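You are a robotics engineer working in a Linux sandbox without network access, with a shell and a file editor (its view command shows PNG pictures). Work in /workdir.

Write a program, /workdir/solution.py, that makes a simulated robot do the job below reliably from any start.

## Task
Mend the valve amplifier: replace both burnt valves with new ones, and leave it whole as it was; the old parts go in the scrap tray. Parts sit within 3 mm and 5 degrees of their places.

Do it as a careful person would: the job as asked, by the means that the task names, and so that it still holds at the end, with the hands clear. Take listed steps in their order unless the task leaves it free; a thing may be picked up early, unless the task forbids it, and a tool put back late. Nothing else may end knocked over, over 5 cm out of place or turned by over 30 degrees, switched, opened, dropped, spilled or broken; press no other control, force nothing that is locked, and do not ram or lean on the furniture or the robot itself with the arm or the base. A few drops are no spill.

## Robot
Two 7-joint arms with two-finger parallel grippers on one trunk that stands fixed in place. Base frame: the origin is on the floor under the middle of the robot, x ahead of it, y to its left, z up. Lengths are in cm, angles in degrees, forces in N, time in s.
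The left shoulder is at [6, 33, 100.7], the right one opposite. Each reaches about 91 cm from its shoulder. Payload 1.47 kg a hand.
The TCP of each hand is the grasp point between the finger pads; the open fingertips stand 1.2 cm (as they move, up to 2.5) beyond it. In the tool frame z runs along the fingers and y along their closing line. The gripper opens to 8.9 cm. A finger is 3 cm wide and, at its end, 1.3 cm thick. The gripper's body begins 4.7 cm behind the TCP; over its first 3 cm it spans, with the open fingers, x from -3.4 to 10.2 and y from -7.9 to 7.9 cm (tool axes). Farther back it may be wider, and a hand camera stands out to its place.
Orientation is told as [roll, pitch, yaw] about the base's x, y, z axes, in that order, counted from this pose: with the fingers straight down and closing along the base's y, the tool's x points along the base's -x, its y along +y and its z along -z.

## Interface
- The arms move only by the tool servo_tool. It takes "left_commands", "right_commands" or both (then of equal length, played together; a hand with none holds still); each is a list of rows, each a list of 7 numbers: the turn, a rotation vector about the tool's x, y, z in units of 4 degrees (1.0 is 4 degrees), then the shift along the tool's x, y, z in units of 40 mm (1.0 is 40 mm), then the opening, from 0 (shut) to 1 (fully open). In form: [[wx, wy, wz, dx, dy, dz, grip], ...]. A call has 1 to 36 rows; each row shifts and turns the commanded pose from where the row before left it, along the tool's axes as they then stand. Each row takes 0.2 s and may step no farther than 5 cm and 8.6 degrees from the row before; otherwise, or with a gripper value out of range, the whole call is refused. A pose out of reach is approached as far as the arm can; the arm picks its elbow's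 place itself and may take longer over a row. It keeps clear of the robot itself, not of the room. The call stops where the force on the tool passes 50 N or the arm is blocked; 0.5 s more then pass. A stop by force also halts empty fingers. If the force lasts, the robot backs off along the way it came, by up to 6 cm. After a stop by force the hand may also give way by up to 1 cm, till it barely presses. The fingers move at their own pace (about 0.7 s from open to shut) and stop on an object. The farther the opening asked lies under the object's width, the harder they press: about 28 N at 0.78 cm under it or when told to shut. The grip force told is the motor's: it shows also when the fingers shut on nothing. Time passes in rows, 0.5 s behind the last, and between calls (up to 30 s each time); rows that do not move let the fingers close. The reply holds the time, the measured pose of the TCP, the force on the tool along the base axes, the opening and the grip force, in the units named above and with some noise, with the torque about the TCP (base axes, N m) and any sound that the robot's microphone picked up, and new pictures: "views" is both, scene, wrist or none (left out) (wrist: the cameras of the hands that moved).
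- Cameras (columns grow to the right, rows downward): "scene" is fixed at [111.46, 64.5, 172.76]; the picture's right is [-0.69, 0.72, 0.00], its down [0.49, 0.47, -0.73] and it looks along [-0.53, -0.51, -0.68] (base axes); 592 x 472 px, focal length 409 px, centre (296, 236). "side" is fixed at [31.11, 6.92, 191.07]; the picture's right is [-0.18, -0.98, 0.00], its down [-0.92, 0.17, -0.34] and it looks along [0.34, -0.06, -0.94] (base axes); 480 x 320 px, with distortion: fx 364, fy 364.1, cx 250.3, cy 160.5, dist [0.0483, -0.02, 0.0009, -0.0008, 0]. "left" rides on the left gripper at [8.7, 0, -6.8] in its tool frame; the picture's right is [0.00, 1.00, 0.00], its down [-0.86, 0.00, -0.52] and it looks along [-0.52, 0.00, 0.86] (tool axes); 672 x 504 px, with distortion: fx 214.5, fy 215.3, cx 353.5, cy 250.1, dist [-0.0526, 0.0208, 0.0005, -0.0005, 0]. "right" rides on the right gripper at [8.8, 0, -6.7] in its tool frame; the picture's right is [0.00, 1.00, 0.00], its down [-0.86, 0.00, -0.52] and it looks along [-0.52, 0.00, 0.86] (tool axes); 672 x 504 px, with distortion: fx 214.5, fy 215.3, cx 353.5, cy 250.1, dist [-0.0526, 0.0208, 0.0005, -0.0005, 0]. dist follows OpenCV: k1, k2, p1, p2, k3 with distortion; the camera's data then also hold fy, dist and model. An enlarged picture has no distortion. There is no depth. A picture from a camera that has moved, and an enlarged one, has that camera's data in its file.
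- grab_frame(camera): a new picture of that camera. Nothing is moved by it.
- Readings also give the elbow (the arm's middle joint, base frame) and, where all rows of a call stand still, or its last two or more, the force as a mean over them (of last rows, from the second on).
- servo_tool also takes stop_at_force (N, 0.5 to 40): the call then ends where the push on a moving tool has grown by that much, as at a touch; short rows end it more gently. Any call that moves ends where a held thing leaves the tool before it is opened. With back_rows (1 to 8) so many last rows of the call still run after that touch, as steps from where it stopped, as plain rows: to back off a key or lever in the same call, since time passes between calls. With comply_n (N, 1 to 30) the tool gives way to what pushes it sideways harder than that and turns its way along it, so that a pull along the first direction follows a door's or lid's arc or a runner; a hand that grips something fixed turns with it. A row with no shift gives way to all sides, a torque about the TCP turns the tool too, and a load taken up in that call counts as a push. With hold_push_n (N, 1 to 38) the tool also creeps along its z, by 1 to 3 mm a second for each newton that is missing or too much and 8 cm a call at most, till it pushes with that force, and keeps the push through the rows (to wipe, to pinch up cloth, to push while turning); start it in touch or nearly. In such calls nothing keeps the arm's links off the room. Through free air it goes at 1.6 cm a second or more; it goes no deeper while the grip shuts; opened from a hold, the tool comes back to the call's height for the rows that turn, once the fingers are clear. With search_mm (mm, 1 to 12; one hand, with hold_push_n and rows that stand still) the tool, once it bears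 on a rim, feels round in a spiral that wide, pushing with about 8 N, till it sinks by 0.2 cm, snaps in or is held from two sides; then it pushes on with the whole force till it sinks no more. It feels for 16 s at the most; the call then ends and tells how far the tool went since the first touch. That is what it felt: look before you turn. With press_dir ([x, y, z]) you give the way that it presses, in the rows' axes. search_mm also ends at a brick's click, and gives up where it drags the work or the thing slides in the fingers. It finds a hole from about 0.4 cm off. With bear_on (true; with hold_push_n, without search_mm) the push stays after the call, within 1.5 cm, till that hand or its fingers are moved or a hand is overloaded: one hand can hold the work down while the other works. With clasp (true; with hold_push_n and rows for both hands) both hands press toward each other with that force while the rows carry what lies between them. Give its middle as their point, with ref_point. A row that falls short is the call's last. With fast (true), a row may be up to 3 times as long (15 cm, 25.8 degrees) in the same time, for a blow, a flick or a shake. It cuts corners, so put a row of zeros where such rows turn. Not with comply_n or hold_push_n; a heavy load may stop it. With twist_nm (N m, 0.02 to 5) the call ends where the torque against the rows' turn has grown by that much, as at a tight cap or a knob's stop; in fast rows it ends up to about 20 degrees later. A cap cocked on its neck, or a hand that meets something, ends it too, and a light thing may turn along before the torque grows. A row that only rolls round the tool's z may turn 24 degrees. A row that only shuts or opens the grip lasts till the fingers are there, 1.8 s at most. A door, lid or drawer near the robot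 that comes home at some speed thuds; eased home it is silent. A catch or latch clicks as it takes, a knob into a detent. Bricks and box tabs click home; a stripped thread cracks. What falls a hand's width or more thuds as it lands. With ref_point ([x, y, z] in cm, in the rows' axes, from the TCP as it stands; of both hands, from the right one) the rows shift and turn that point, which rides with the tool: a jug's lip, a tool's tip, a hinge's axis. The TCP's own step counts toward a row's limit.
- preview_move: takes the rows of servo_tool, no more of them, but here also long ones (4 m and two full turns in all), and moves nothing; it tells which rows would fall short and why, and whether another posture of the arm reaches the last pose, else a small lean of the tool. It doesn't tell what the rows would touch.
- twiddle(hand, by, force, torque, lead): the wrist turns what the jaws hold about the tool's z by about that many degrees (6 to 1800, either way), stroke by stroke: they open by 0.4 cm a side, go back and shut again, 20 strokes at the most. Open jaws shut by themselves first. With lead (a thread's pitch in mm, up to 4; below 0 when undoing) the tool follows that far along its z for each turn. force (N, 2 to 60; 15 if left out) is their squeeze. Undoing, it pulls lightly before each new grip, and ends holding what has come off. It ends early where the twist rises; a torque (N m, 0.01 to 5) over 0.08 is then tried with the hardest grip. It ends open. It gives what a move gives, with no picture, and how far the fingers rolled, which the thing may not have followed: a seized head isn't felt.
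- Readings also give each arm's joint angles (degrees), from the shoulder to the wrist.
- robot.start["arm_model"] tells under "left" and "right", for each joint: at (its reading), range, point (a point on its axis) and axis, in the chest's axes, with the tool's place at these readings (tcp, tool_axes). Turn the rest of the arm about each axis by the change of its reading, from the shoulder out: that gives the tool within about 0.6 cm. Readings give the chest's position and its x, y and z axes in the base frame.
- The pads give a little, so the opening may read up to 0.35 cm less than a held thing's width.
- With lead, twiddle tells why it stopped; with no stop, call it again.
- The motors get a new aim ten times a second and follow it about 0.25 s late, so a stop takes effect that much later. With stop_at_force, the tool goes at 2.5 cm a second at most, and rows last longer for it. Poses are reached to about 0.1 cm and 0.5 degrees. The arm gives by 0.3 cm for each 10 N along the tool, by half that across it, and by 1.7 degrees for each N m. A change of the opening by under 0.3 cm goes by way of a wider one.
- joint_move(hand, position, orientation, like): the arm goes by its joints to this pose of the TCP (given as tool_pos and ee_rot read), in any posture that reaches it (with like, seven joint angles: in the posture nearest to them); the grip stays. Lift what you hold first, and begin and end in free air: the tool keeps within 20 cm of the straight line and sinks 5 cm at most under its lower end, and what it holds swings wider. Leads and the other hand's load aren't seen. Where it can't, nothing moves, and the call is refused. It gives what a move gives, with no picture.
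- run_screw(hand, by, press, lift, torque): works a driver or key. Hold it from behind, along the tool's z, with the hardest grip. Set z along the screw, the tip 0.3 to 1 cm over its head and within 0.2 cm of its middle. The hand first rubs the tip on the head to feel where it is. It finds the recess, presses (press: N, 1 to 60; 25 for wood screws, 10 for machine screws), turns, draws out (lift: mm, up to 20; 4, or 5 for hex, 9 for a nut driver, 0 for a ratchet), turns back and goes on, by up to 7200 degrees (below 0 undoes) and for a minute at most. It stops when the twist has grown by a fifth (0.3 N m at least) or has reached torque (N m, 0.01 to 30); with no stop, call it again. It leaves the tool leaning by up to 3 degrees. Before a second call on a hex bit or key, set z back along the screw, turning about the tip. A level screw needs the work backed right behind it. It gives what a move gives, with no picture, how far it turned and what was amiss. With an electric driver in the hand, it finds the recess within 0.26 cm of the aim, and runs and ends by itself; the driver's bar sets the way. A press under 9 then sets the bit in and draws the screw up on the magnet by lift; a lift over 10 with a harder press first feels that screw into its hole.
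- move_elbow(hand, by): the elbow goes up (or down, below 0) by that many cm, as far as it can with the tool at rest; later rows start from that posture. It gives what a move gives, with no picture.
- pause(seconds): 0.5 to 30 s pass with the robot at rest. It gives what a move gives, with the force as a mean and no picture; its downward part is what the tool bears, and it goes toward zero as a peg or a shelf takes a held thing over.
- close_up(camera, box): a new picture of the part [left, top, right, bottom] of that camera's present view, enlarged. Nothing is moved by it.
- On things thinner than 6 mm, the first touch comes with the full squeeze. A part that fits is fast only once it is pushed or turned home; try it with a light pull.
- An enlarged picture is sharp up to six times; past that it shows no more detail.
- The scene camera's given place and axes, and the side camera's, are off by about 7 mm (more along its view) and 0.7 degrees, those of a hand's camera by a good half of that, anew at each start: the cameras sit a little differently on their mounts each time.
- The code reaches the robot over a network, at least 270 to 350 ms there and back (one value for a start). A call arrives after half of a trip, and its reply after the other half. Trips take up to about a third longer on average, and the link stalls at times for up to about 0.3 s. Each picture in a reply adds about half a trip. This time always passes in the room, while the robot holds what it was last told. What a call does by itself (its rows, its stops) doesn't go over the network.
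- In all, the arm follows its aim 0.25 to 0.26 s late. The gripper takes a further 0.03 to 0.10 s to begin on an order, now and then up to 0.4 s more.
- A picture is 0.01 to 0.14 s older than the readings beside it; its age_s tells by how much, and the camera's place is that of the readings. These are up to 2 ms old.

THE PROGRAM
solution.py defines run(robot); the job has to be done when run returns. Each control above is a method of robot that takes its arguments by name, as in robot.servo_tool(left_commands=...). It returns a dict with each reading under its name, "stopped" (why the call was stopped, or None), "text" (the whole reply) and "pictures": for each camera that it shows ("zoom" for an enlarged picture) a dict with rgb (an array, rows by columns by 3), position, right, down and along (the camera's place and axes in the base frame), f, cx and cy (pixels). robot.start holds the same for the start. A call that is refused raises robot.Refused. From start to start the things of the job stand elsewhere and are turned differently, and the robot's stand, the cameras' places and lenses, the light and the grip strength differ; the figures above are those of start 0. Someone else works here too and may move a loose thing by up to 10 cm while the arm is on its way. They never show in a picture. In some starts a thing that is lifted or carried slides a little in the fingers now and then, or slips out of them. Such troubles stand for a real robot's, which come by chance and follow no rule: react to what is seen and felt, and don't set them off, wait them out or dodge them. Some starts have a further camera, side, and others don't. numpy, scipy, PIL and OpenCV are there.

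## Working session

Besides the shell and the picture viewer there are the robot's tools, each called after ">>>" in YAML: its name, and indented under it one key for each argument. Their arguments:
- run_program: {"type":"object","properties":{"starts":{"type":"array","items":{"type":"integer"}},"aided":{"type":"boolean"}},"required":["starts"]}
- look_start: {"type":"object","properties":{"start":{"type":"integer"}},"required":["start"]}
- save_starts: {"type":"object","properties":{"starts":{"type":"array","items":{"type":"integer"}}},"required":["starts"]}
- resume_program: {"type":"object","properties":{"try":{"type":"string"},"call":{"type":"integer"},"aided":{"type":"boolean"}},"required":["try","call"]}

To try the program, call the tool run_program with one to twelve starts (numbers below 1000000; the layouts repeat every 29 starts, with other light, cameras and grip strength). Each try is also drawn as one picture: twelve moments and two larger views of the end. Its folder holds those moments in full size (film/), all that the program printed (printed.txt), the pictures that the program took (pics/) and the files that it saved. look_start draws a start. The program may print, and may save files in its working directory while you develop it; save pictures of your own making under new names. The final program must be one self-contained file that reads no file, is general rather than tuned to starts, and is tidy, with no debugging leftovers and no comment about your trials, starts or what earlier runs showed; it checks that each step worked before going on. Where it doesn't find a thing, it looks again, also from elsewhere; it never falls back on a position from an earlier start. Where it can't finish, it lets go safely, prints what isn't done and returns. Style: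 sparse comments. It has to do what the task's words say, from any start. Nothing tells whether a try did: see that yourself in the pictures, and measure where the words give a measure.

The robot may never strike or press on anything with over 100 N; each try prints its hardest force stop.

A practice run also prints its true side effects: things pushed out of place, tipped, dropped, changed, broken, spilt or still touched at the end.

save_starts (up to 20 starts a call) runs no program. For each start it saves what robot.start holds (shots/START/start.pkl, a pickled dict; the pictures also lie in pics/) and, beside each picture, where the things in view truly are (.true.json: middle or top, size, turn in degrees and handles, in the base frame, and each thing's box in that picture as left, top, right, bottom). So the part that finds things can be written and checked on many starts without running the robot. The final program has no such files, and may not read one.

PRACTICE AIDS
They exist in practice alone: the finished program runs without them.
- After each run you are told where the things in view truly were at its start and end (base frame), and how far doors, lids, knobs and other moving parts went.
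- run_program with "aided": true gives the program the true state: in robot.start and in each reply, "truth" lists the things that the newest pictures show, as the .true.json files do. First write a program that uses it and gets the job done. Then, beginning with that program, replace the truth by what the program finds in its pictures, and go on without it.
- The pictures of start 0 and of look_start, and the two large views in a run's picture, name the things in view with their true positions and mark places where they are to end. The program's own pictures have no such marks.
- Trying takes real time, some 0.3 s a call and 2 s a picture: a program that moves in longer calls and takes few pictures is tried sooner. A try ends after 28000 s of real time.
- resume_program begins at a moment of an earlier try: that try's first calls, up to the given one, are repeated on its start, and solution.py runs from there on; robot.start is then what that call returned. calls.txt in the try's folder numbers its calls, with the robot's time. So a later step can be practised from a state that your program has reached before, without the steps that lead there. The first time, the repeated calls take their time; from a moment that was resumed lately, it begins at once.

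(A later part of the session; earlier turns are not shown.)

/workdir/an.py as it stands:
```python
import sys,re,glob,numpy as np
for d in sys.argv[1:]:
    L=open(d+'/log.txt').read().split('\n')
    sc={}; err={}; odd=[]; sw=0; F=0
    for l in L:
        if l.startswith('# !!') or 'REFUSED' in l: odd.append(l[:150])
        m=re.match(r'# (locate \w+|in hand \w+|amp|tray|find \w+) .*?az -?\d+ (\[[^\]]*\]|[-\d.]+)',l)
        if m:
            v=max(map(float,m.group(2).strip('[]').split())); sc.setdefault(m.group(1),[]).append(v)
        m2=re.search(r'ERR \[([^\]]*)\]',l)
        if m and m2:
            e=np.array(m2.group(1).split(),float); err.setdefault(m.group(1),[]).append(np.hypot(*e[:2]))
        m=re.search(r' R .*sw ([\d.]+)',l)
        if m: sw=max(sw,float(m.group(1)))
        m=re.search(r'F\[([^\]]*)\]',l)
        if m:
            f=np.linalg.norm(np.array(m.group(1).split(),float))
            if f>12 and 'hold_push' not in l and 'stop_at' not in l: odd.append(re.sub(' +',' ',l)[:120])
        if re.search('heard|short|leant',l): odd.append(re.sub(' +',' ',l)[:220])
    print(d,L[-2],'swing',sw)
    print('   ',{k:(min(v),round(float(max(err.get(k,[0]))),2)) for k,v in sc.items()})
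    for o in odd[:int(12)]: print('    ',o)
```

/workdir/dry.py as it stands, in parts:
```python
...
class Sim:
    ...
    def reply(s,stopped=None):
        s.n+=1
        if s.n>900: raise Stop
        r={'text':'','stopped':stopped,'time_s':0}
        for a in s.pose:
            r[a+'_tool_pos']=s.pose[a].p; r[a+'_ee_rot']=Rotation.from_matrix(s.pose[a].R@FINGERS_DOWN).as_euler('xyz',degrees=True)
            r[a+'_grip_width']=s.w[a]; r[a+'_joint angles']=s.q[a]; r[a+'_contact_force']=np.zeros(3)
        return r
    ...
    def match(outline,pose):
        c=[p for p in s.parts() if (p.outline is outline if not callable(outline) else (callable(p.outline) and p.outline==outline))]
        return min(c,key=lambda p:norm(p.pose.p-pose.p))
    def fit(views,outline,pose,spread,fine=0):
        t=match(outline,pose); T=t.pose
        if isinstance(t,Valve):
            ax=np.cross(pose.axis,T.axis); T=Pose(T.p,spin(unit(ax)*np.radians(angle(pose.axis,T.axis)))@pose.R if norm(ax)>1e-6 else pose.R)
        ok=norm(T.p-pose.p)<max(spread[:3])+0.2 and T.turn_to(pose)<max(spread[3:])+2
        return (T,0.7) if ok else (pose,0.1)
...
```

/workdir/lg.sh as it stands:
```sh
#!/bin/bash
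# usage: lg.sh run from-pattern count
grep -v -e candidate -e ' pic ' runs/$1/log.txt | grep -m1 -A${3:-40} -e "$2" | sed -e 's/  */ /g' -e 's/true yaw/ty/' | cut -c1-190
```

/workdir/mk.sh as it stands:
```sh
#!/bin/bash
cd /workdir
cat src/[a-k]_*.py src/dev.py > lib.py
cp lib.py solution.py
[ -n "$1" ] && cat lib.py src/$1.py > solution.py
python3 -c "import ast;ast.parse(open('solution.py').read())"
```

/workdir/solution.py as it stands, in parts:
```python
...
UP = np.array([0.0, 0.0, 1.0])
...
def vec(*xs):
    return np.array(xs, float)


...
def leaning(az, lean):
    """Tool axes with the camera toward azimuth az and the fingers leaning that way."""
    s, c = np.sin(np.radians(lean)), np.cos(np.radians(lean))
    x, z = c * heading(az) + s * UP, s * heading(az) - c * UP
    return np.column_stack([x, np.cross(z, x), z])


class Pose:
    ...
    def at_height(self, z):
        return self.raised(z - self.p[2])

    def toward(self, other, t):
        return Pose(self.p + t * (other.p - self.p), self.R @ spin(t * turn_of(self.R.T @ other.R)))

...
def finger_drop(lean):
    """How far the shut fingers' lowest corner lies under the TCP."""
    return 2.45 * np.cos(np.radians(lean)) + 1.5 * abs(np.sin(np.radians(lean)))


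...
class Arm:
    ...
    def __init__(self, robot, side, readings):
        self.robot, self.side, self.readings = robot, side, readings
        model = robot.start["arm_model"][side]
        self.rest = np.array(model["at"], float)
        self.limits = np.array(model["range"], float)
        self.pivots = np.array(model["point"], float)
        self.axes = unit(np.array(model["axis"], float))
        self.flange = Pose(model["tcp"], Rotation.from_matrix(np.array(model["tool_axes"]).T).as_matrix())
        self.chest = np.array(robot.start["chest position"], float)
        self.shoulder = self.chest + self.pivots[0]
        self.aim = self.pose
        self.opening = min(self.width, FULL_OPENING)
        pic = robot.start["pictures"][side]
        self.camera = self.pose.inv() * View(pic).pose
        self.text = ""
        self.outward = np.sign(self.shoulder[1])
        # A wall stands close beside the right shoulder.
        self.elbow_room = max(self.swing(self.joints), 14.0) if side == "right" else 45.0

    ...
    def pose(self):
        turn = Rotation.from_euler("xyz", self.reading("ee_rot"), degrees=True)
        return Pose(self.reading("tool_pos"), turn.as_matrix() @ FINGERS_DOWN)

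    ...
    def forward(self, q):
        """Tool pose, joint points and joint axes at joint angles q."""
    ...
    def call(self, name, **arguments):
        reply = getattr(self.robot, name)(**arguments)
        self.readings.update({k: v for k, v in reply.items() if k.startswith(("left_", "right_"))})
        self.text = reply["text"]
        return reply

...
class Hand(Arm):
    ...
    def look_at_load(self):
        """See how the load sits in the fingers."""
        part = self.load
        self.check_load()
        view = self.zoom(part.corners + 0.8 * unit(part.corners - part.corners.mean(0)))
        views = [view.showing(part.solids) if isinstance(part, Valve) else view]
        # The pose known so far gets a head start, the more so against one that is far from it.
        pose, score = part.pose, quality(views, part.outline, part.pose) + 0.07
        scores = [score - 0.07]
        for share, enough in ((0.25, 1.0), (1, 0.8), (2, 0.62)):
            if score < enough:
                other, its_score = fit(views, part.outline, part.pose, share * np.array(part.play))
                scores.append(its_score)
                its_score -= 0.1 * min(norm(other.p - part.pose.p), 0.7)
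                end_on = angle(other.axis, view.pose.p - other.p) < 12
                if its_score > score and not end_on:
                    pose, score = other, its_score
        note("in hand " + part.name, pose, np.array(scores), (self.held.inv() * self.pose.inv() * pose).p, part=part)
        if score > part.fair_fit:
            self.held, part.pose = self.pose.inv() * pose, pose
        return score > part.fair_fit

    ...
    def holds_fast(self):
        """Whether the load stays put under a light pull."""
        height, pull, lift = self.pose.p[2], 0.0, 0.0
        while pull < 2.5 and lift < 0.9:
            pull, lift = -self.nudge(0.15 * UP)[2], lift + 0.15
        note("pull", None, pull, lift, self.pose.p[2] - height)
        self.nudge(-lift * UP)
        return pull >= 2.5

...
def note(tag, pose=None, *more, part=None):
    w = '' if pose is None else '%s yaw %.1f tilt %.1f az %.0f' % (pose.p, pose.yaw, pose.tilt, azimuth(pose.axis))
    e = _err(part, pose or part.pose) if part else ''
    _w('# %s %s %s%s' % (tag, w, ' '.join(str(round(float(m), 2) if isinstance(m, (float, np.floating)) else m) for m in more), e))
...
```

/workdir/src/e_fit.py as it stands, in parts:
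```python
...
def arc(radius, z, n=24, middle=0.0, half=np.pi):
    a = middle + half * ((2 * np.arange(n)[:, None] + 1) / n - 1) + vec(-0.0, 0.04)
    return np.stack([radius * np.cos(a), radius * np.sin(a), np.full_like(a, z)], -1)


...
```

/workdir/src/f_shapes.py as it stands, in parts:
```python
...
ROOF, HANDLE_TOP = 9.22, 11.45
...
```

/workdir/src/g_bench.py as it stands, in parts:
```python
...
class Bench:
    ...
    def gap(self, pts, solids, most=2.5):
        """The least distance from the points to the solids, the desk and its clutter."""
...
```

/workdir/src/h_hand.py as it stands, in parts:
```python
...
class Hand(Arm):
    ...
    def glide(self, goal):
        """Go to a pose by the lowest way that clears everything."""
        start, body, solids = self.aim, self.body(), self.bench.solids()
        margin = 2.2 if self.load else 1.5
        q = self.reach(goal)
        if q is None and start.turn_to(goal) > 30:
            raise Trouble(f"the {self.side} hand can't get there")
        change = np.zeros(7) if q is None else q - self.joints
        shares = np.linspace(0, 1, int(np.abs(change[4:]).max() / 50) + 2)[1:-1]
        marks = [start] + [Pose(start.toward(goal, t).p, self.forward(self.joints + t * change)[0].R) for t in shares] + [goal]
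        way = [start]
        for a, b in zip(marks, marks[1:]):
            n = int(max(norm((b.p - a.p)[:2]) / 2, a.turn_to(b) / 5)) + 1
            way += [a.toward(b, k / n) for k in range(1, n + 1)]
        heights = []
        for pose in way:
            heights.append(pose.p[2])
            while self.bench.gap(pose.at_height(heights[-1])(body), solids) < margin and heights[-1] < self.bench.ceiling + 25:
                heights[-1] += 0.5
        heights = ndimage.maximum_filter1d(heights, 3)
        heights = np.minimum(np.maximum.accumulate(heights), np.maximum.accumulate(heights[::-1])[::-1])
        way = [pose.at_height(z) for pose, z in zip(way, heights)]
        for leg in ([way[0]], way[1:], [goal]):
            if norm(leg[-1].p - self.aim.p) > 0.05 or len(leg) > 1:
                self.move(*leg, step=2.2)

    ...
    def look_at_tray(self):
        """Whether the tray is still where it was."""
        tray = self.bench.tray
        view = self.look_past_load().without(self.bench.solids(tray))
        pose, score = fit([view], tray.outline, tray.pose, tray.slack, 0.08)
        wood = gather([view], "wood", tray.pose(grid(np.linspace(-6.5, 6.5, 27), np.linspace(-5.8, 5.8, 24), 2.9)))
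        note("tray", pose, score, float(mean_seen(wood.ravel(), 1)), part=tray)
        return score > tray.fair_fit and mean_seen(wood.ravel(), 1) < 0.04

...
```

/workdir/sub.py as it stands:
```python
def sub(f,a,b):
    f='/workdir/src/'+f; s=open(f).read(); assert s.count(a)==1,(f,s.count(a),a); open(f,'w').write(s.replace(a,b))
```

```bash
cd /workdir; cp solution.py good_029.py; python3 an.py runs/029_* | grep -v -e pop -e snap | cut -c1-200 | head -70; ./lg.sh 029_start376 '== putting the cage' 75
```

```text
runs/029_start348 cpu 17 s swing 10.5
    {'find amp': (0.55, 0.0), 'find tray': (0.6, 0.0), 'locate valve': (0.64, 0.03), 'locate cage': (0.25, 5.98), 'in hand cage': (0.81, 0.09), 'locate burnt': (0.63, 0.13), 'tray': (0.72, 0.6), 'in h
     # !! putting the cage back: the cage is not where it was  
runs/029_start349 cpu 15 s swing 12.0
    {'find amp': (0.57, 0.0), 'find tray': (0.56, 0.0), 'locate valve': (0.79, 0.02), 'locate cage': (0.72, 0.09), 'in hand cage': (0.74, 0.09), 'locate burnt': (0.65, 0.14), 'tray': (0.62, 0.35), 'in
runs/029_start351 cpu 15 s swing 12.6
    {'find amp': (0.58, 0.0), 'find tray': (0.56, 0.0), 'locate valve': (0.8, 0.03), 'locate cage': (0.71, 0.03), 'in hand cage': (0.78, 0.07), 'locate burnt': (0.68, 0.08), 'tray': (0.74, 0.42), 'in 
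runs/029_start354 cpu 16 s swing 11.6
    {'find amp': (0.54, 0.0), 'find tray': (0.55, 0.0), 'locate valve': (0.79, 0.03), 'locate cage': (0.68, 0.06), 'in hand cage': (0.76, 0.08), 'locate burnt': (0.62, 0.12), 'tray': (0.54, 0.56), 'in
runs/029_start361 cpu 15 s swing 10.3
    {'find amp': (0.56, 0.0), 'find tray': (0.59, 0.0), 'locate valve': (0.78, 0.09), 'locate cage': (0.72, 0.13), 'in hand cage': (0.75, 0.09), 'locate burnt': (0.56, 0.11), 'tray': (0.61, 0.5), 'in 
runs/029_start362 cpu 14 s swing 11.7
    {'find amp': (0.53, 0.0), 'find tray': (0.54, 0.0), 'locate valve': (0.74, 0.08), 'locate cage': (0.73, 0.1), 'in hand cage': (0.81, 0.07), 'locate burnt': (0.51, 0.17), 'tray': (0.58, 1.19), 'in 
runs/029_start365 cpu 16 s swing 12.7
    {'find amp': (0.54, 0.0), 'find tray': (0.55, 0.0), 'locate valve': (0.78, 0.06), 'locate cage': (0.71, 0.04), 'in hand cage': (0.76, 0.04), 'locate burnt': (0.67, 0.07), 'tray': (0.66, 0.18), 'in
runs/029_start368 cpu 15 s swing 10.2
    {'find amp': (0.53, 0.0), 'find tray': (0.63, 0.0), 'locate valve': (0.79, 0.05), 'locate cage': (0.72, 0.11), 'in hand cage': (0.76, 0.13), 'locate burnt': (0.61, 0.32), 'tray': (0.79, 0.5), 'in 
runs/029_start371 cpu 15 s swing 14.0
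    {'find amp': (0.56, 0.0), 'find tray': (0.58, 0.0), 'locate valve': (0.74, 0.02), 'locate cage': (0.73, 0.07), 'in hand cage': (0.75, 0.09), 'locate burnt': (0.7, 0.08), 'tray': (0.8, 0.1), 'in ha
runs/029_start372 cpu 17 s swing 11.4
    {'find amp': (0.54, 0.0), 'find tray': (0.62, 0.0), 'locate valve': (0.57, 0.06), 'locate cage': (0.71, 0.07), 'in hand cage': (0.78, 0.09), 'find cage': (0.65, 0.0), 'locate burnt': (0.66, 0.14),
     # !! taking the cage off: the cage slipped out of the fingers  
runs/029_start375 cpu 16 s swing 10.0
    {'find amp': (0.59, 0.0), 'find tray': (0.56, 0.0), 'locate valve': (0.7, 0.04), 'locate cage': (0.75, 0.08), 'in hand cage': (0.79, 0.09), 'locate burnt': (0.58, 0.1), 'tray': (0.77, 0.43), 'in h
runs/029_start376 cpu 20 s swing 12.4
    {'find amp': (0.5, 0.0), 'find tray': (0.56, 0.0), 'locate valve': (0.79, 0.04), 'locate cage': (0.27, 5.18), 'in hand cage': (0.75, 0.09), 'locate burnt': (0.62, 0.42), 'tray': (0.76, 0.53), 'in 
     # !! putting the cage back: the cage slipped out of the fingers  
     # !! putting the cage back: the cage is not where it was  
# == putting the cage back 
 187 t291 L servo2 [ 51.44 -14.21 95.89] az -60 tl 0 w 4.54 F[ 0 -1 0] J3 12 J7 -10 sw 2.0 
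 188 t294 L joint [60.98 50.09 96.51] az 270 tl 15 w 4.54 F[0 0 0] J3 0 J7 -116 sw 28.0 
 189 t295 L servo3 [61.05 50.09 90.51] az 270 tl 15 w 4.54 F[0 0 0] J3 1 J7 -118 sw 28.1 
# locate cage [61.04 50.03 74.89] yaw -0.1 tilt 0.0 az -93 0.77 ERR [ 0.04 -0.07 -0.09] ty -90.0 tilt 0
 191 t297 L servo1 [61.05 50.1 90.5 ] az 270 tl 15 w 4.54 F[0 0 1] J3 1 J7 -118 sw 28.1 
 192 t299 L servo7 [61.07 50.02 87.18] az 270 tl 15 w 4.54 F[0 1 0] J3 1 J7 -119 sw 27.9 {'stop_at_force': 5} 
# locate cage [60.98 50.05 74.89] yaw -0.0 tilt 0.0 az -93 0.76 ERR [-0.02 -0.05 -0.09] ty -90.0 tilt 0
 194 t301 L servo1 [60.97 50.04 87.22] az 270 tl 15 w 4.54 F[0 0 0] J3 1 J7 -119 sw 27.9 
 195 t302 L servo1 [60.96 50.03 87.21] az 270 tl 15 w 1.40 F[0 0 1] J3 1 J7 -119 sw 27.9 
 196 t304 L servo2 [60.99 50.04 89.17] az -90 tl 15 w 1.40 F[ 0 0 -3] J3 1 J7 -118 sw 27.9 
# in hand cage [60.99 50.06 76.85] yaw 0.1 tilt 0.0 az -67 [0.84 0.85] [ 0. 0. -0.] ERR [-0.01 0.06 -0.13] ty -90.0 tilt 0
 198 t305 L servo1 [61.03 50.07 89.66] az 270 tl 15 w 1.40 F[ 0 0 -2] J3 1 J7 -118 sw 28.0 
# TRUTH valve cage [59.7, 41.7, 80.7] yaw -90.0 tilt 0
 199 t308 L servo35 [58.48 33.22 93.51] az 270 tl 14 w 0.01 F[ 0 -1 1] J3 7 J7 -102 sw 10.8 stopped in row 10 (left hand): the held thing left the tool; the commanded pose is now the measure
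# !! putting the cage back: the cage slipped out of the fingers 
 200 t310 L servo1 [58.51 33.37 93.51] az -90 tl 14 w 4.39 F[-1 -1 0] J3 7 J7 -102 sw 10.9 
# == putting the cage back 
 201 t311 L servo1 [58.51 33.37 93.51] az -90 tl 14 w 8.88 F[-1 0 0] J3 7 J7 -102 sw 10.9 
 202 t312 L servo2 [58.46 33.43 95.72] az -90 tl 14 w 8.88 F[ 0 0 -1] J3 7 J7 -101 sw 10.9 
 203 t314 L servo3 [58.46 30.3 98.02] az -89 tl 5 w 8.88 F[-1 0 0] J3 8 J7 -89 sw 5.6 
 204 t316 L pause [58.46 30.29 98.03] az -89 tl 5 w 8.88 F[0 0 0] J3 8 J7 -89 sw 5.6 
 206 t320 L joint [56.23 33.32 98.39] az 0 tl 25 w 8.88 F[0 1 0] J3 2 J7 -0 sw 5.2 
 207 t321 L pause [56.22 33.33 98.37] az 0 tl 25 w 8.88 F[0 0 1] J3 2 J7 -0 sw 5.2 
 209 t324 L joint [58.53 36.91 98.16] az 90 tl 5 w 8.88 F[-1 -1 1] J3 2 J7 91 sw 7.6 
 210 t326 L pause [58.54 36.92 98.16] az 90 tl 5 w 8.88 F[ 0 0 -1] J3 2 J7 90 sw 7.5 
# find cage [59.68 41.77 74.82] yaw 0.4 tilt 0.5 az 0 0.63
 212 t329 L servo1 [58.54 36.92 98.16] az 90 tl 5 w 4.60 F[ 1 0 -1] J3 2 J7 90 sw 7.5 
 213 t334 L joint [59.79 41.79 96.41] az -90 tl 15 w 4.60 F[0 0 0] J3 4 J7 -109 sw 19.8 
# TRUTH valve cage [56.5, 43.7, 80.8] yaw -89.0 tilt 0
 214 t335 L servo3 [59.83 41.68 90.45] az -90 tl 15 w 4.60 F[-1 0 0] J3 0 J7 -112 sw 19.6 
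# TRUTH valve cage [53.8, 45.3, 80.8] yaw -87.0 tilt 0
# locate cage [58.51 43.26 74.83] yaw -1.2 tilt 0.5 az 0 0.27 ERR [ 4.76 -2.04 -0.25] ty -87.0 tilt 0
# !! putting the cage back: the cage is not where it was 
# == putting the cage back 
 216 t337 L servo1 [59.84 41.68 90.49] az -90 tl 15 w 8.87 F[ 1 0 -1] J3 0 J7 -112 sw 19.6 
 217 t338 L servo2 [59.7 41.8 92.96] az -90 tl 15 w 8.87 F[-1 -1 0] J3 0 J7 -111 sw 19.9 
 218 t340 L servo5 [60.14 38.42 97.9 ] az -81 tl 5 w 8.87 F[-1 1 0] J3 0 J7 -90 sw 12.3 
 219 t342 L pause [60.14 38.36 97.89] az -81 tl 5 w 8.87 F[0 0 0] J3 0 J7 -90 sw 12.3 
 221 t345 L joint [57.56 41.3 98.09] az 9 tl 25 w 8.87 F[0 0 0] J3 -4 J7 0 sw 12.4 
 222 t346 L pause [57.57 41.3 98.08] az 9 tl 25 w 8.87 F[ 0 0 -1] J3 -4 J7 0 sw 12.3 
 224 t350 L joint [59.26 45.22 97.86] az 99 tl 5 w 8.87 F[0 0 0] J3 -3 J7 90 sw 15.9 
 225 t351 L pause [59.26 45.23 97.87] az 99 tl 5 w 8.87 F[ 0 0 -1] J3 -3 J7 90 sw 15.9 
# find cage [53.72 45.38 74.89] yaw 2.6 tilt 0.0 az 0 0.66
 227 t354 L servo1 [59.26 45.23 97.87] az 99 tl 5 w 4.58 F[0 0 0] J3 -3 J7 90 sw 15.9 
 228 t359 L joint [53.78 45.35 96.53] az -87 tl 15 w 4.58 F[0 0 1] J3 4 J7 -114 sw 23.3 
 229 t360 L servo3 [53.81 45.24 90.43] az -87 tl 15 w 4.58 F[0 0 0] J3 4 J7 -116 sw 23.2 
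# locate cage [53.78 45.35 74.89] yaw 2.7 tilt 0.0 az 0 0.78 ERR [ 0.08 -0.05 -0.09] ty -87.0 tilt 0
 231 t362 L servo1 [53.77 45.26 90.39] az -87 tl 15 w 4.58 F[ 0 -1 0] J3 4 J7 -116 sw 23.2 
 232 t364 L servo7 [53.75 45.32 87.08] az -87 tl 15 w 4.58 F[0 0 0] J3 1 J7 -118 sw 23.2 {'stop_at_force': 5} 
# locate cage [53.73 45.35 74.89] yaw 2.7 tilt 0.0 az 0 0.74 ERR [ 0.03 -0.05 -0.09] ty -87.0 tilt 0
 234 t366 L servo1 [53.74 45.32 87.1 ] az -87 tl 15 w 4.58 F[0 0 0] J3 1 J7 -118 sw 23.2 
 235 t367 L servo1 [53.74 45.32 87.16] az -87 tl 15 w 1.41 F[-1 0 1] J3 1 J7 -118 sw 23.2 
 236 t369 L servo2 [53.63 45.4 88.99] az -87 tl 15 w 1.41 F[ 0 -1 -2] J3 1 J7 -117 sw 23.2 
# in hand cage [53.61 45.43 76.72] yaw 2.7 tilt 0.1 az 3 [0.8 0.79] [ 0. -0. 0.] ERR [ 0.02 0.03 -0.16] ty -87.0 tilt 0
 238 t371 L servo1 [53.62 45.34 90.53] az -87 tl 15 w 1.41 F[ 0 0 -3] J3 0 J7 -116 sw 23.3 
 239 t378 L servo34 [ 51.75 -12.04 103.03] az 270 tl 15 w 1.41 F[ 1 0 -2] J3 26 J7 -46 sw 3.8 
# amp [ 54.88 -12.01 74.89] yaw -0.1 tilt 0.0 az -0 0.42 0.07 ERR [ 0.08 -0.01 -0.08] ty -90.0 tilt 0
# in hand cage [ 51.79 -12.09 90.76] yaw -0.1 tilt 0.4 az 116 [0.83 0.83] [ 0. -0. 0.] ERR [ 0.07 -0.05 -0.12] ty -90.0 tilt 0
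 242 t380 L servo1 [ 51.68 -11.98 102.47] az 270 tl 15 w 1.41 F[ 0 -1 -2] J3 26 J7 -46 sw 3.8 
 243 t381 L servo1 [ 51.66 -12.03 102.43] az 270 tl 15 w 1.41 F[ 0 -1 -3] J3 26 J7 -46 sw 3.7 
 244 t385 L servo16 [ 51.81 -12.05 94.88] az 270 tl 15 w 1.41 F[ 0 0 -3] J3 25 J7 -47 sw 3.7 {'stop_at_force': 6} 
# amp [ 54.87 -12.03 74.89] yaw -0.1 tilt 0.0 az -0 0.43 0.04 ERR [ 0.07 -0.03 -0.08] ty -90.0 tilt 0
# in hand cage [ 51.79 -12.02 82.61] yaw -0.1 tilt 0.1 az -0 [0.75 0.75] [-0. 0. 0.] ERR [-0. -0.02 -0.17] ty -90.0 tilt 0
 247 t388 L servo1 [ 51.71 -12.15 94.69] az 270 tl 15 w 1.41 F[ 0 0 -3] J3 25 J7 -47 sw 3.7 
 248 t389 L servo1 [ 51.61 -12.05 94.68] az 270 tl 15 w 1.41 F[ 0 0 -3] J3 25 J7 -47 sw 3.7 
 249 t392 L servo14 [ 51.67 -12.09 92.67] az -90 tl 15 w 1.41 F[-1 0 -3] J3 25 J7 -47 sw 3.6 {'stop_at_force': 6} TOUCH 
# lowered True [0.02 0.02 0.01] ERR [-0.02 -0.03 -0.18] ty -90.0 tilt 0
 250 t393 L servo1 [ 51.62 -12.04 92.74] az 270 tl 15 w 4.55 F[0 0 0] J3 25 J7 -47 sw 3.7 
 251 t394 L servo2 [ 51.68 -12.1 94.76] az 270 tl 15 w 4.55 F[ 0 0 -1] J3 25 J7 -46 sw 3.7 
# locate cage [ 51.79 -12.05 80.27] yaw 0.0 tilt 0.9 az -148 0.71 ERR [ 0.02 -0.1 -0.21] ty -90.0 tilt 0
# == clearing the left hand 
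 253 t396 L servo2 [ 51.62 -12.01 99.92] az -90 tl 15 w 4.55 F[0 0 0] J3 26 J7 -46 sw 3.8 
 254 t399 L joint [ 35.06 33.05 118.67] az -0 tl 0 w 4.55 F[0 0 0] J3 0 J7 -0 sw 5.2 
# == clearing the right hand 
cpu 20 s
```

```bash
cd /workdir; ./lg.sh 029_start372 '== taking the cage' 42; ./lg.sh 029_start348 '== putting the cage' 14
```

```text
# == taking the cage off 
 48 t82 L servo1 [ 63.86 19.49 100.26] az -13 tl 10 w 4.61 F[-1 0 0] J3 1 J7 0 sw 4.6 
 49 t85 L joint [ 51.54 -1.96 100. ] az -90 tl 15 w 4.61 F[0 1 0] J3 2 J7 -62 sw 4.2 
 50 t86 L servo2 [51.55 -1.96 96.08] az -90 tl 15 w 4.61 F[-1 0 1] J3 3 J7 -64 sw 4.1 
# locate cage [51.6 -2. 80.48] yaw -0.1 tilt 0.0 az -0 0.73 ERR [ 0. -0. 0.] ty -90.0 tilt 0
 52 t88 L servo1 [51.61 -1.99 95.95] az -90 tl 15 w 4.61 F[0 0 0] J3 3 J7 -64 sw 4.1 
 53 t90 L servo7 [51.63 -1.99 92.71] az -90 tl 15 w 4.61 F[0 0 0] J3 -0 J7 -66 sw 3.9 {'stop_at_force': 5} 
# locate cage [51.61 -1.99 80.48] yaw -0.0 tilt 0.0 az -0 0.75 ERR [0.01 0.01 0. ] ty -90.0 tilt 0
 55 t92 L servo1 [51.64 -2. 92.75] az -90 tl 15 w 4.61 F[0 0 0] J3 -0 J7 -66 sw 3.9 
 56 t93 L servo1 [51.62 -2.01 92.75] az -90 tl 15 w 1.42 F[-1 0 0] J3 0 J7 -66 sw 3.9 
 57 t95 L servo3 [51.64 -1.95 94.97] az -90 tl 15 w 1.42 F[ 0 0 -2] J3 -0 J7 -65 sw 4.0 
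# in hand cage [51.62 -1.93 82.7 ] yaw 0.0 tilt 0.1 az 0 [0.81 0.82] [ 0. -0. 0.] ERR [ 0.03 -0.03 -0.08] ty -90.0 tilt 0
 59 t96 L servo1 [51.47 -2. 94.95] az -90 tl 15 w 1.42 F[ 0 0 -4] J3 0 J7 -65 sw 4.0 
 60 t98 L servo6 [ 51.46 -1.95 102.99] az -90 tl 15 w 0.01 F[ 0 1 -1] J3 0 J7 -62 sw 4.2 
# !! taking the cage off: the cage slipped out of the fingers 
 61 t100 L servo1 [ 51.46 -1.95 103.04] az -90 tl 15 w 4.49 F[0 0 0] J3 0 J7 -62 sw 4.2 
# == taking the cage off 
 62 t101 L servo1 [ 51.45 -1.96 103.04] az -90 tl 15 w 8.89 F[1 0 1] J3 0 J7 -62 sw 4.2 
 63 t103 L joint [ 49.21 -5.02 104.19] az 232 tl 5 w 8.82 F[-1 0 0] J3 2 J7 -89 sw 3.5 
 64 t104 L pause [ 49.2 -5. 104.27] az 233 tl 5 w 8.87 F[0 0 0] J3 2 J7 -89 sw 3.5 
 66 t108 L joint [ 49.81 -0.54 104.6 ] az -37 tl 25 w 8.87 F[0 0 0] J3 -3 J7 0 sw 6.2 
 67 t109 L pause [ 49.8 -0.55 104.58] az -37 tl 25 w 8.87 F[ 1 -1 1] J3 -3 J7 0 sw 6.2 
 69 t113 L joint [ 53.74 1.15 104.32] az 52 tl 5 w 8.87 F[0 0 0] J3 -3 J7 88 sw 3.5 
 70 t114 L pause [ 53.73 1.16 104.32] az 52 tl 5 w 8.87 F[0 0 0] J3 -3 J7 88 sw 3.5 
# find cage [51.68 -2.07 80.44] yaw -0.1 tilt 0.1 az 121 0.65
 72 t117 L servo1 [ 53.73 1.16 104.32] az 52 tl 5 w 4.60 F[-1 0 0] J3 -3 J7 88 sw 3.5 
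 73 t121 L joint [51.67 -2.09 99.99] az 270 tl 15 w 4.60 F[0 0 0] J3 2 J7 -63 sw 4.1 
 74 t123 L servo2 [51.72 -2.07 96.01] az 270 tl 15 w 4.60 F[0 0 0] J3 2 J7 -64 sw 4.0 
# locate cage [51.7 -2.07 80.44] yaw -0.0 tilt 0.1 az 121 0.71 ERR [-0. 0.04 -0.04] ty -90.0 tilt 0
 76 t124 L servo1 [51.7 -2.08 96.02] az 270 tl 15 w 4.60 F[0 0 0] J3 2 J7 -64 sw 4.0 
 77 t127 L servo7 [51.7 -2.1 92.72] az 270 tl 15 w 4.60 F[0 0 0] J3 3 J7 -65 sw 3.9 {'stop_at_force': 5} 
# locate cage [51.69 -2.12 80.44] yaw -0.0 tilt 0.1 az 121 0.77 ERR [-0.02 -0.01 -0.04] ty -90.0 tilt 0
 79 t129 L servo1 [51.7 -2.1 92.72] az 270 tl 15 w 4.60 F[0 0 0] J3 3 J7 -65 sw 3.9 
 80 t130 L servo1 [51.68 -2.1 92.72] az 270 tl 15 w 1.40 F[0 0 0] J3 3 J7 -65 sw 3.9 
 81 t132 L servo3 [51.68 -2.08 94.96] az 270 tl 15 w 1.40 F[ 0 0 -3] J3 3 J7 -64 sw 4.0 
# in hand cage [51.69 -2.08 82.68] yaw -0.0 tilt 0.1 az 173 [0.81 0.82] [ 0. -0. 0.] ERR [-0.01 0.02 -0.2 ] ty -90.0 tilt 0
 83 t133 L servo1 [51.48 -1.98 94.86] az 270 tl 15 w 1.40 F[ 1 0 -3] J3 3 J7 -64 sw 4.0 
 84 t135 L servo6 [ 51.54 -2.05 103.12] az 270 tl 15 w 1.40 F[ 1 0 -4] J3 3 J7 -61 sw 4.2 
# in hand cage [51.55 -2.05 90.84] yaw -0.0 tilt 0.1 az 173 [0.78 0.77] [-0. -0. -0.] ERR [ 0.05 -0.05 -0.14] ty -90.0 tilt 0
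 86 t138 L servo1 [ 51.54 -2.09 103.21] az 270 tl 15 w 1.40 F[ 0 0 -4] J3 3 J7 -61 sw 4.2 
 87 t146 L servo36 [60.66 61.99 90.1 ] az -90 tl 14 w 1.40 F[ 0 1 -3] J3 -23 J7 -133 sw 39.7 
 88 t147 L servo1 [60.94 63.9 89.75] az -90 tl 15 w 1.40 F[-1 1 -3] J3 -22 J7 -134 sw 41.8 
 89 t148 L servo1 [60.89 63.96 89.24] az -90 tl 15 w 1.40 F[ 0 1 -3] J3 -22 J7 -134 sw 41.8 
# == putting the cage back 
 191 t309 L servo2 [56.48 -3.99 96.24] az -60 tl 0 w 4.58 F[ 0 0 -1] J3 18 J7 -18 sw 3.4 
 192 t312 L joint [56.91 56.14 96.59] az -90 tl 15 w 4.58 F[0 0 0] J3 2 J7 -123 sw 34.1 
# TRUTH valve cage [60.7, 54.9, 80.8] yaw -85.0 tilt 0
 193 t313 L servo3 [57.06 56.04 90.55] az -90 tl 15 w 4.58 F[0 0 0] J3 2 J7 -124 sw 34.0 
# TRUTH valve cage [64.0, 53.9, 80.7] yaw -84.0 tilt 0
# locate cage [58.18 55.29 74.99] yaw 6.0 tilt 0.0 az -92 0.25 ERR [-5.82 1.39 0.01] ty -84.0 tilt 0
# !! putting the cage back: the cage is not where it was 
# == putting the cage back 
 195 t315 L servo1 [57.03 56.05 90.55] az -90 tl 15 w 8.87 F[ 0 -1 -1] J3 2 J7 -124 sw 34.0 
 196 t317 L servo2 [56.83 56.2 95.66] az -90 tl 15 w 8.87 F[ 0 0 -1] J3 2 J7 -123 sw 34.1 
 197 t318 L joint [58.42 53.42 98.31] az -66 tl 5 w 8.87 F[-1 0 -1] J3 -1 J7 -91 sw 27.2 
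 198 t320 L pause [58.44 53.42 98.22] az -66 tl 5 w 8.87 F[0 1 0] J3 -1 J7 -91 sw 27.2 
 200 t323 L joint [54.51 55.18 98.3 ] az 24 tl 25 w 8.87 F[1 0 0] J3 -7 J7 0 sw 24.6 
 201 t324 L pause [54.53 55.18 98.31] az 24 tl 25 w 8.87 F[0 1 0] J3 -7 J7 0 sw 24.6 
```

View /workdir/runs/029_start372/film.png

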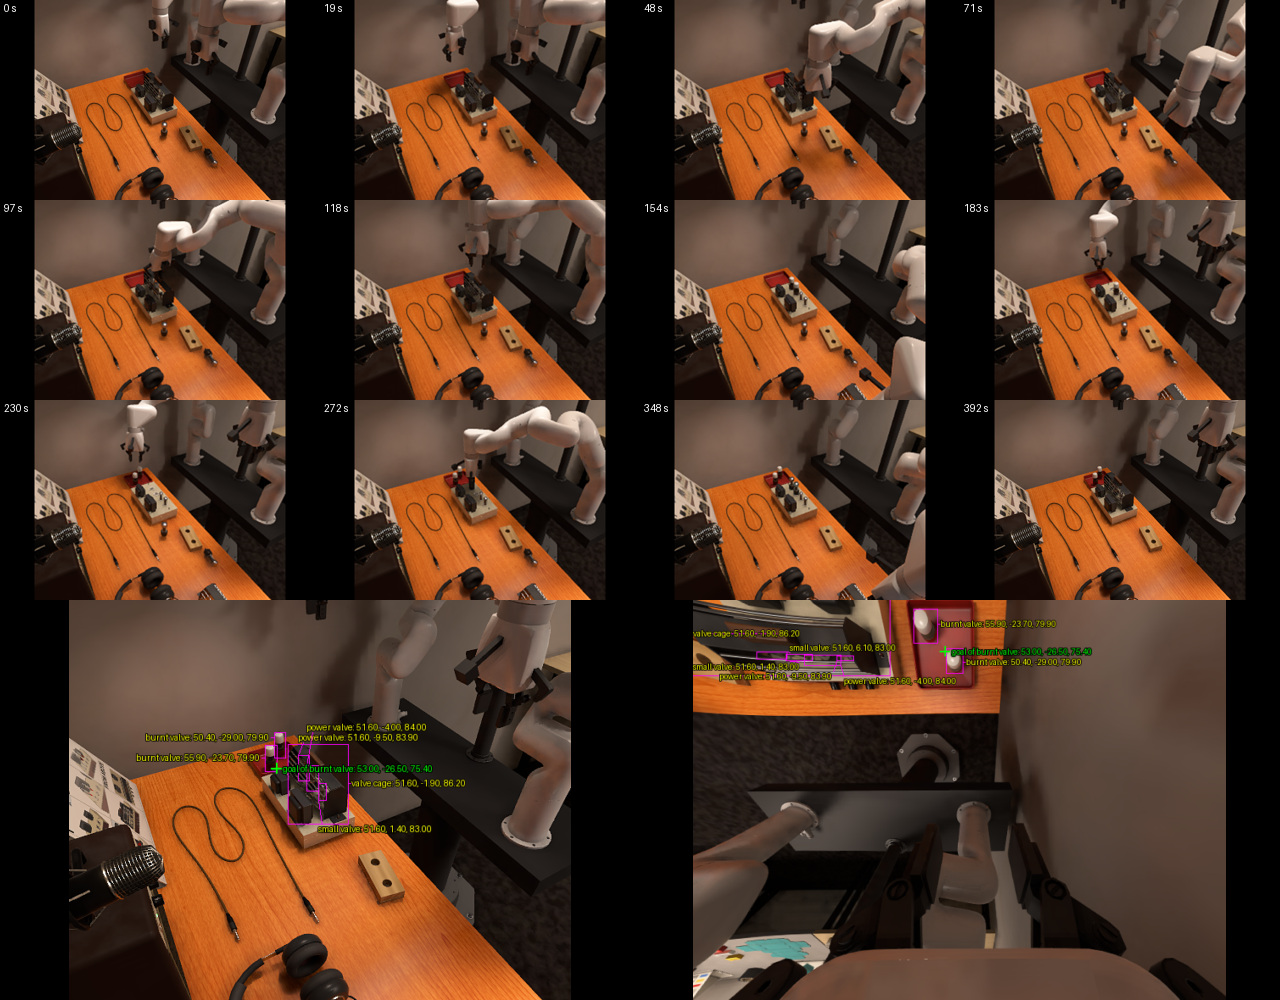

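```bash
cd /workdir; cat > fin.py <<'EOF'
"""Build the final solution.py: the sources without the development notes."""
import glob, re, ast
s = ''.join(open(f).read() for f in sorted(glob.glob('src/[a-k]_*.py')))
s = ''.join(l for l in s.splitlines(True) if not re.match(r'\s*note(_trouble)?\(', l))
for a, b in [('        scores = [score - 0.07]\n', ''), ('                scores.append(its_score)\n', ''),
             ('height, pull, lift = self.pose.p[2], 0.0, 0.0', 'pull, lift = 0.0, 0.0'),
             ('        self.text = ""\n', ''), ('        self.text = reply["text"]\n', '')]:
    assert s.count(a) == 1, a
    s = s.replace(a, b)
ast.parse(s)
open('solution.py', 'w').write(s)
EOF
python3 fin.py; wc solution.py; grep -n -i -E 'note|truth|open\(|pickle|debug|start [0-9]|print\(' solution.py; python3 -m pyflakes solution.py 2>&1 | head; awk 'length>125' solution.py | cut -c1-170; grep -n '#' solution.py
python3 - <<'EOF'
import ast,re,collections
s=open('/workdir/solution.py').read(); t=ast.parse(s)
words=collections.Counter(re.findall(r'[A-Za-z_]\w*',s))
for n in ast.walk(t):
    if isinstance(n,(ast.FunctionDef,ast.ClassDef)) and words[n.name]<2: print('unused def',n.name)
    if isinstance(n,ast.FunctionDef):
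        st={x.id for x in ast.walk(n) if isinstance(x,ast.Name) and isinstance(x.ctx,ast.Store)}|{a.arg for a in n.args.args}
        ld={x.id for x in ast.walk(n) if isinstance(x,ast.Name) and isinstance(x.ctx,ast.Load)}
        if st-ld-{'_','self','cls'}: print('unused var',n.name,st-ld)
    if isinstance(n,ast.Attribute) and isinstance(n.ctx,ast.Store) and words[n.attr]<2: print('unused attr',n.attr)
for n in t.body:
    if isinstance(n,ast.Assign):
        for x in ast.walk(n.targets[0]):
            if isinstance(x,ast.Name) and words[x.id]<2: print('unused const',x.id)
    if isinstance(n,(ast.Import,ast.ImportFrom)):
        for a in n.names:
            if words[a.asname or a.name]<2: print('unused import',a.name)
EOF
```

```text
 1661  9150 76486 solution.py
943:        """Note a new pose of a part, and of what it carries."""
1037:        """Note where the desk is bare, and how tall the other things on it are."""
1206:        """Look at a part from here and note where it is; tells whether it is there."""
1245:        """Note where the load is; it is lost if it has left the fingers."""
1279:        """Note just where the amplifier is; tells whether it is about where it was."""
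1386:        print("Not done: " + "; ".join(name for name, _ in todo) if todo else "The amplifier is mended.")
1398:                print(f"{name}: {trouble}")
python3.13: No module named pyflakes
        return [(abs(lean - 15) / 40 + (az > 0), [self.pose * Pose((ROOF + 0.3 + finger_drop(lean)) * UP, leaning(az, lean))])
            pose, score = max((fit(views, outline, rough, (far, far, 0, 0, 0, turn), 0.06) for turn in (4, 30)), key=lambda f: f[1])
        marks = [start] + [Pose(start.toward(goal, t).p, self.forward(self.joints + t * change)[0].R) for t in shares] + [goal]
            while self.bench.gap(pose.at_height(heights[-1])(body), solids) < margin and heights[-1] < self.bench.ceiling + 25:
21:# ---------------------------------------------------------------- geometry
193:# ---------------------------------------------------------------- arms
218:        # A wall stands close beside the right shoulder.
379:# ---------------------------------------------------------------- pictures
610:# ---------------------------------------------------------------- fitting outlines
688:# ---------------------------------------------------------------- the things, in their own axes
705:    # An outline can fit fairly in a wrong place, along its straight edges, but not surely.
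786:    # Where the coating of the glass ends, and the edges inside it.
858:# ---------------------------------------------------------------- the bench
861:# From the amplifier's foot: the wall on the right and the tall gear at the back.
1041:        # One view alone doesn't overrule what several have shown.
1077:# ---------------------------------------------------------------- hands at the bench
1261:        # The pose known so far gets a head start, the more so against one that is far from it.
1355:# ---------------------------------------------------------------- the job
1358:# Views of the bench: place from the amplifier, distance, turn from the arm's bearing, lean.
1418:    # ------------------------------------------------------------ looking
1503:    # ------------------------------------------------------------ handling
unused def __call__
unused def __mul__
unused var grasps {'floor'}
unused var look_at_tray {'pose'}
```

```bash
cd /workdir; cat > e_tmp.py <<'EOF'
from sub import sub
sub('h_hand.py', """        pose, score = fit([view], tray.outline, tray.pose, tray.slack, 0.08)
""", """        _, score = fit([view], tray.outline, tray.pose, tray.slack, 0.08)
""")
sub('h_hand.py', """note("tray", pose, score""", """note("tray", None, score""")
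sub('e_fit.py', "vec(-0.0, 0.04)", "vec(0, 0.04)")
sub('f_shapes.py', """        return [(abs(lean - 15) / 40 + (az > 0), [self.pose * Pose((ROOF + 0.3 + finger_drop(lean)) * UP, leaning(az, lean))])
""", """        return [(abs(lean - 15) / 40 + (az > 0),
                 [self.pose * Pose((ROOF + 0.3 + finger_drop(lean)) * UP, leaning(az, lean))])
""")
sub('g_bench.py', """            pose, score = max((fit(views, outline, rough, (far, far, 0, 0, 0, turn), 0.06) for turn in (4, 30)), key=lambda f: f[1])
""", """            fits = [fit(views, outline, rough, (far, far, 0, 0, 0, turn), 0.06) for turn in (4, 30)]
            pose, score = max(fits, key=lambda f: f[1])
""")
sub('h_hand.py', """        marks = [start] + [Pose(start.toward(goal, t).p, self.forward(self.joints + t * change)[0].R) for t in shares] + [goal]
        way = [start]
""", """        between = [Pose(start.toward(goal, t).p, self.forward(self.joints + t * change)[0].R) for t in shares]
        marks, way = [start, *between, goal], [start]
""")
sub('h_hand.py', """        heights = []
        for pose in way:
            heights.append(pose.p[2])
            while self.bench.gap(pose.at_height(heights[-1])(body), solids) < margin and heights[-1] < self.bench.ceiling + 25:
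""", """        heights, highest = [], self.bench.ceiling + 25
        for pose in way:
            heights.append(pose.p[2])
            while self.bench.gap(pose.at_height(heights[-1])(body), solids) < margin and heights[-1] < highest:
""")
EOF
python3 e_tmp.py && rm e_tmp.py; ./mk.sh; python3 dry.py '(0,13,24,27)' | cut -c1-150; python3 fin.py; python3 -c "import solution; print('ok')"; grep -c 'note(' solution.py; md5sum solution.py
```

```text
0 OK  [59.8 -2. ] calls 138 pics 50 5s   
13 OK  [64.8 -2. ] calls 138 pics 50 5s   
24 OK  [54.8 -2. ] calls 138 pics 50 4s   
27 OK  [64.8 -2. ] calls 139 pics 50 4s {'reach l': -1.0}  
ok
0
3200f8d612c253e662a6a518f41206a6  solution.py
```

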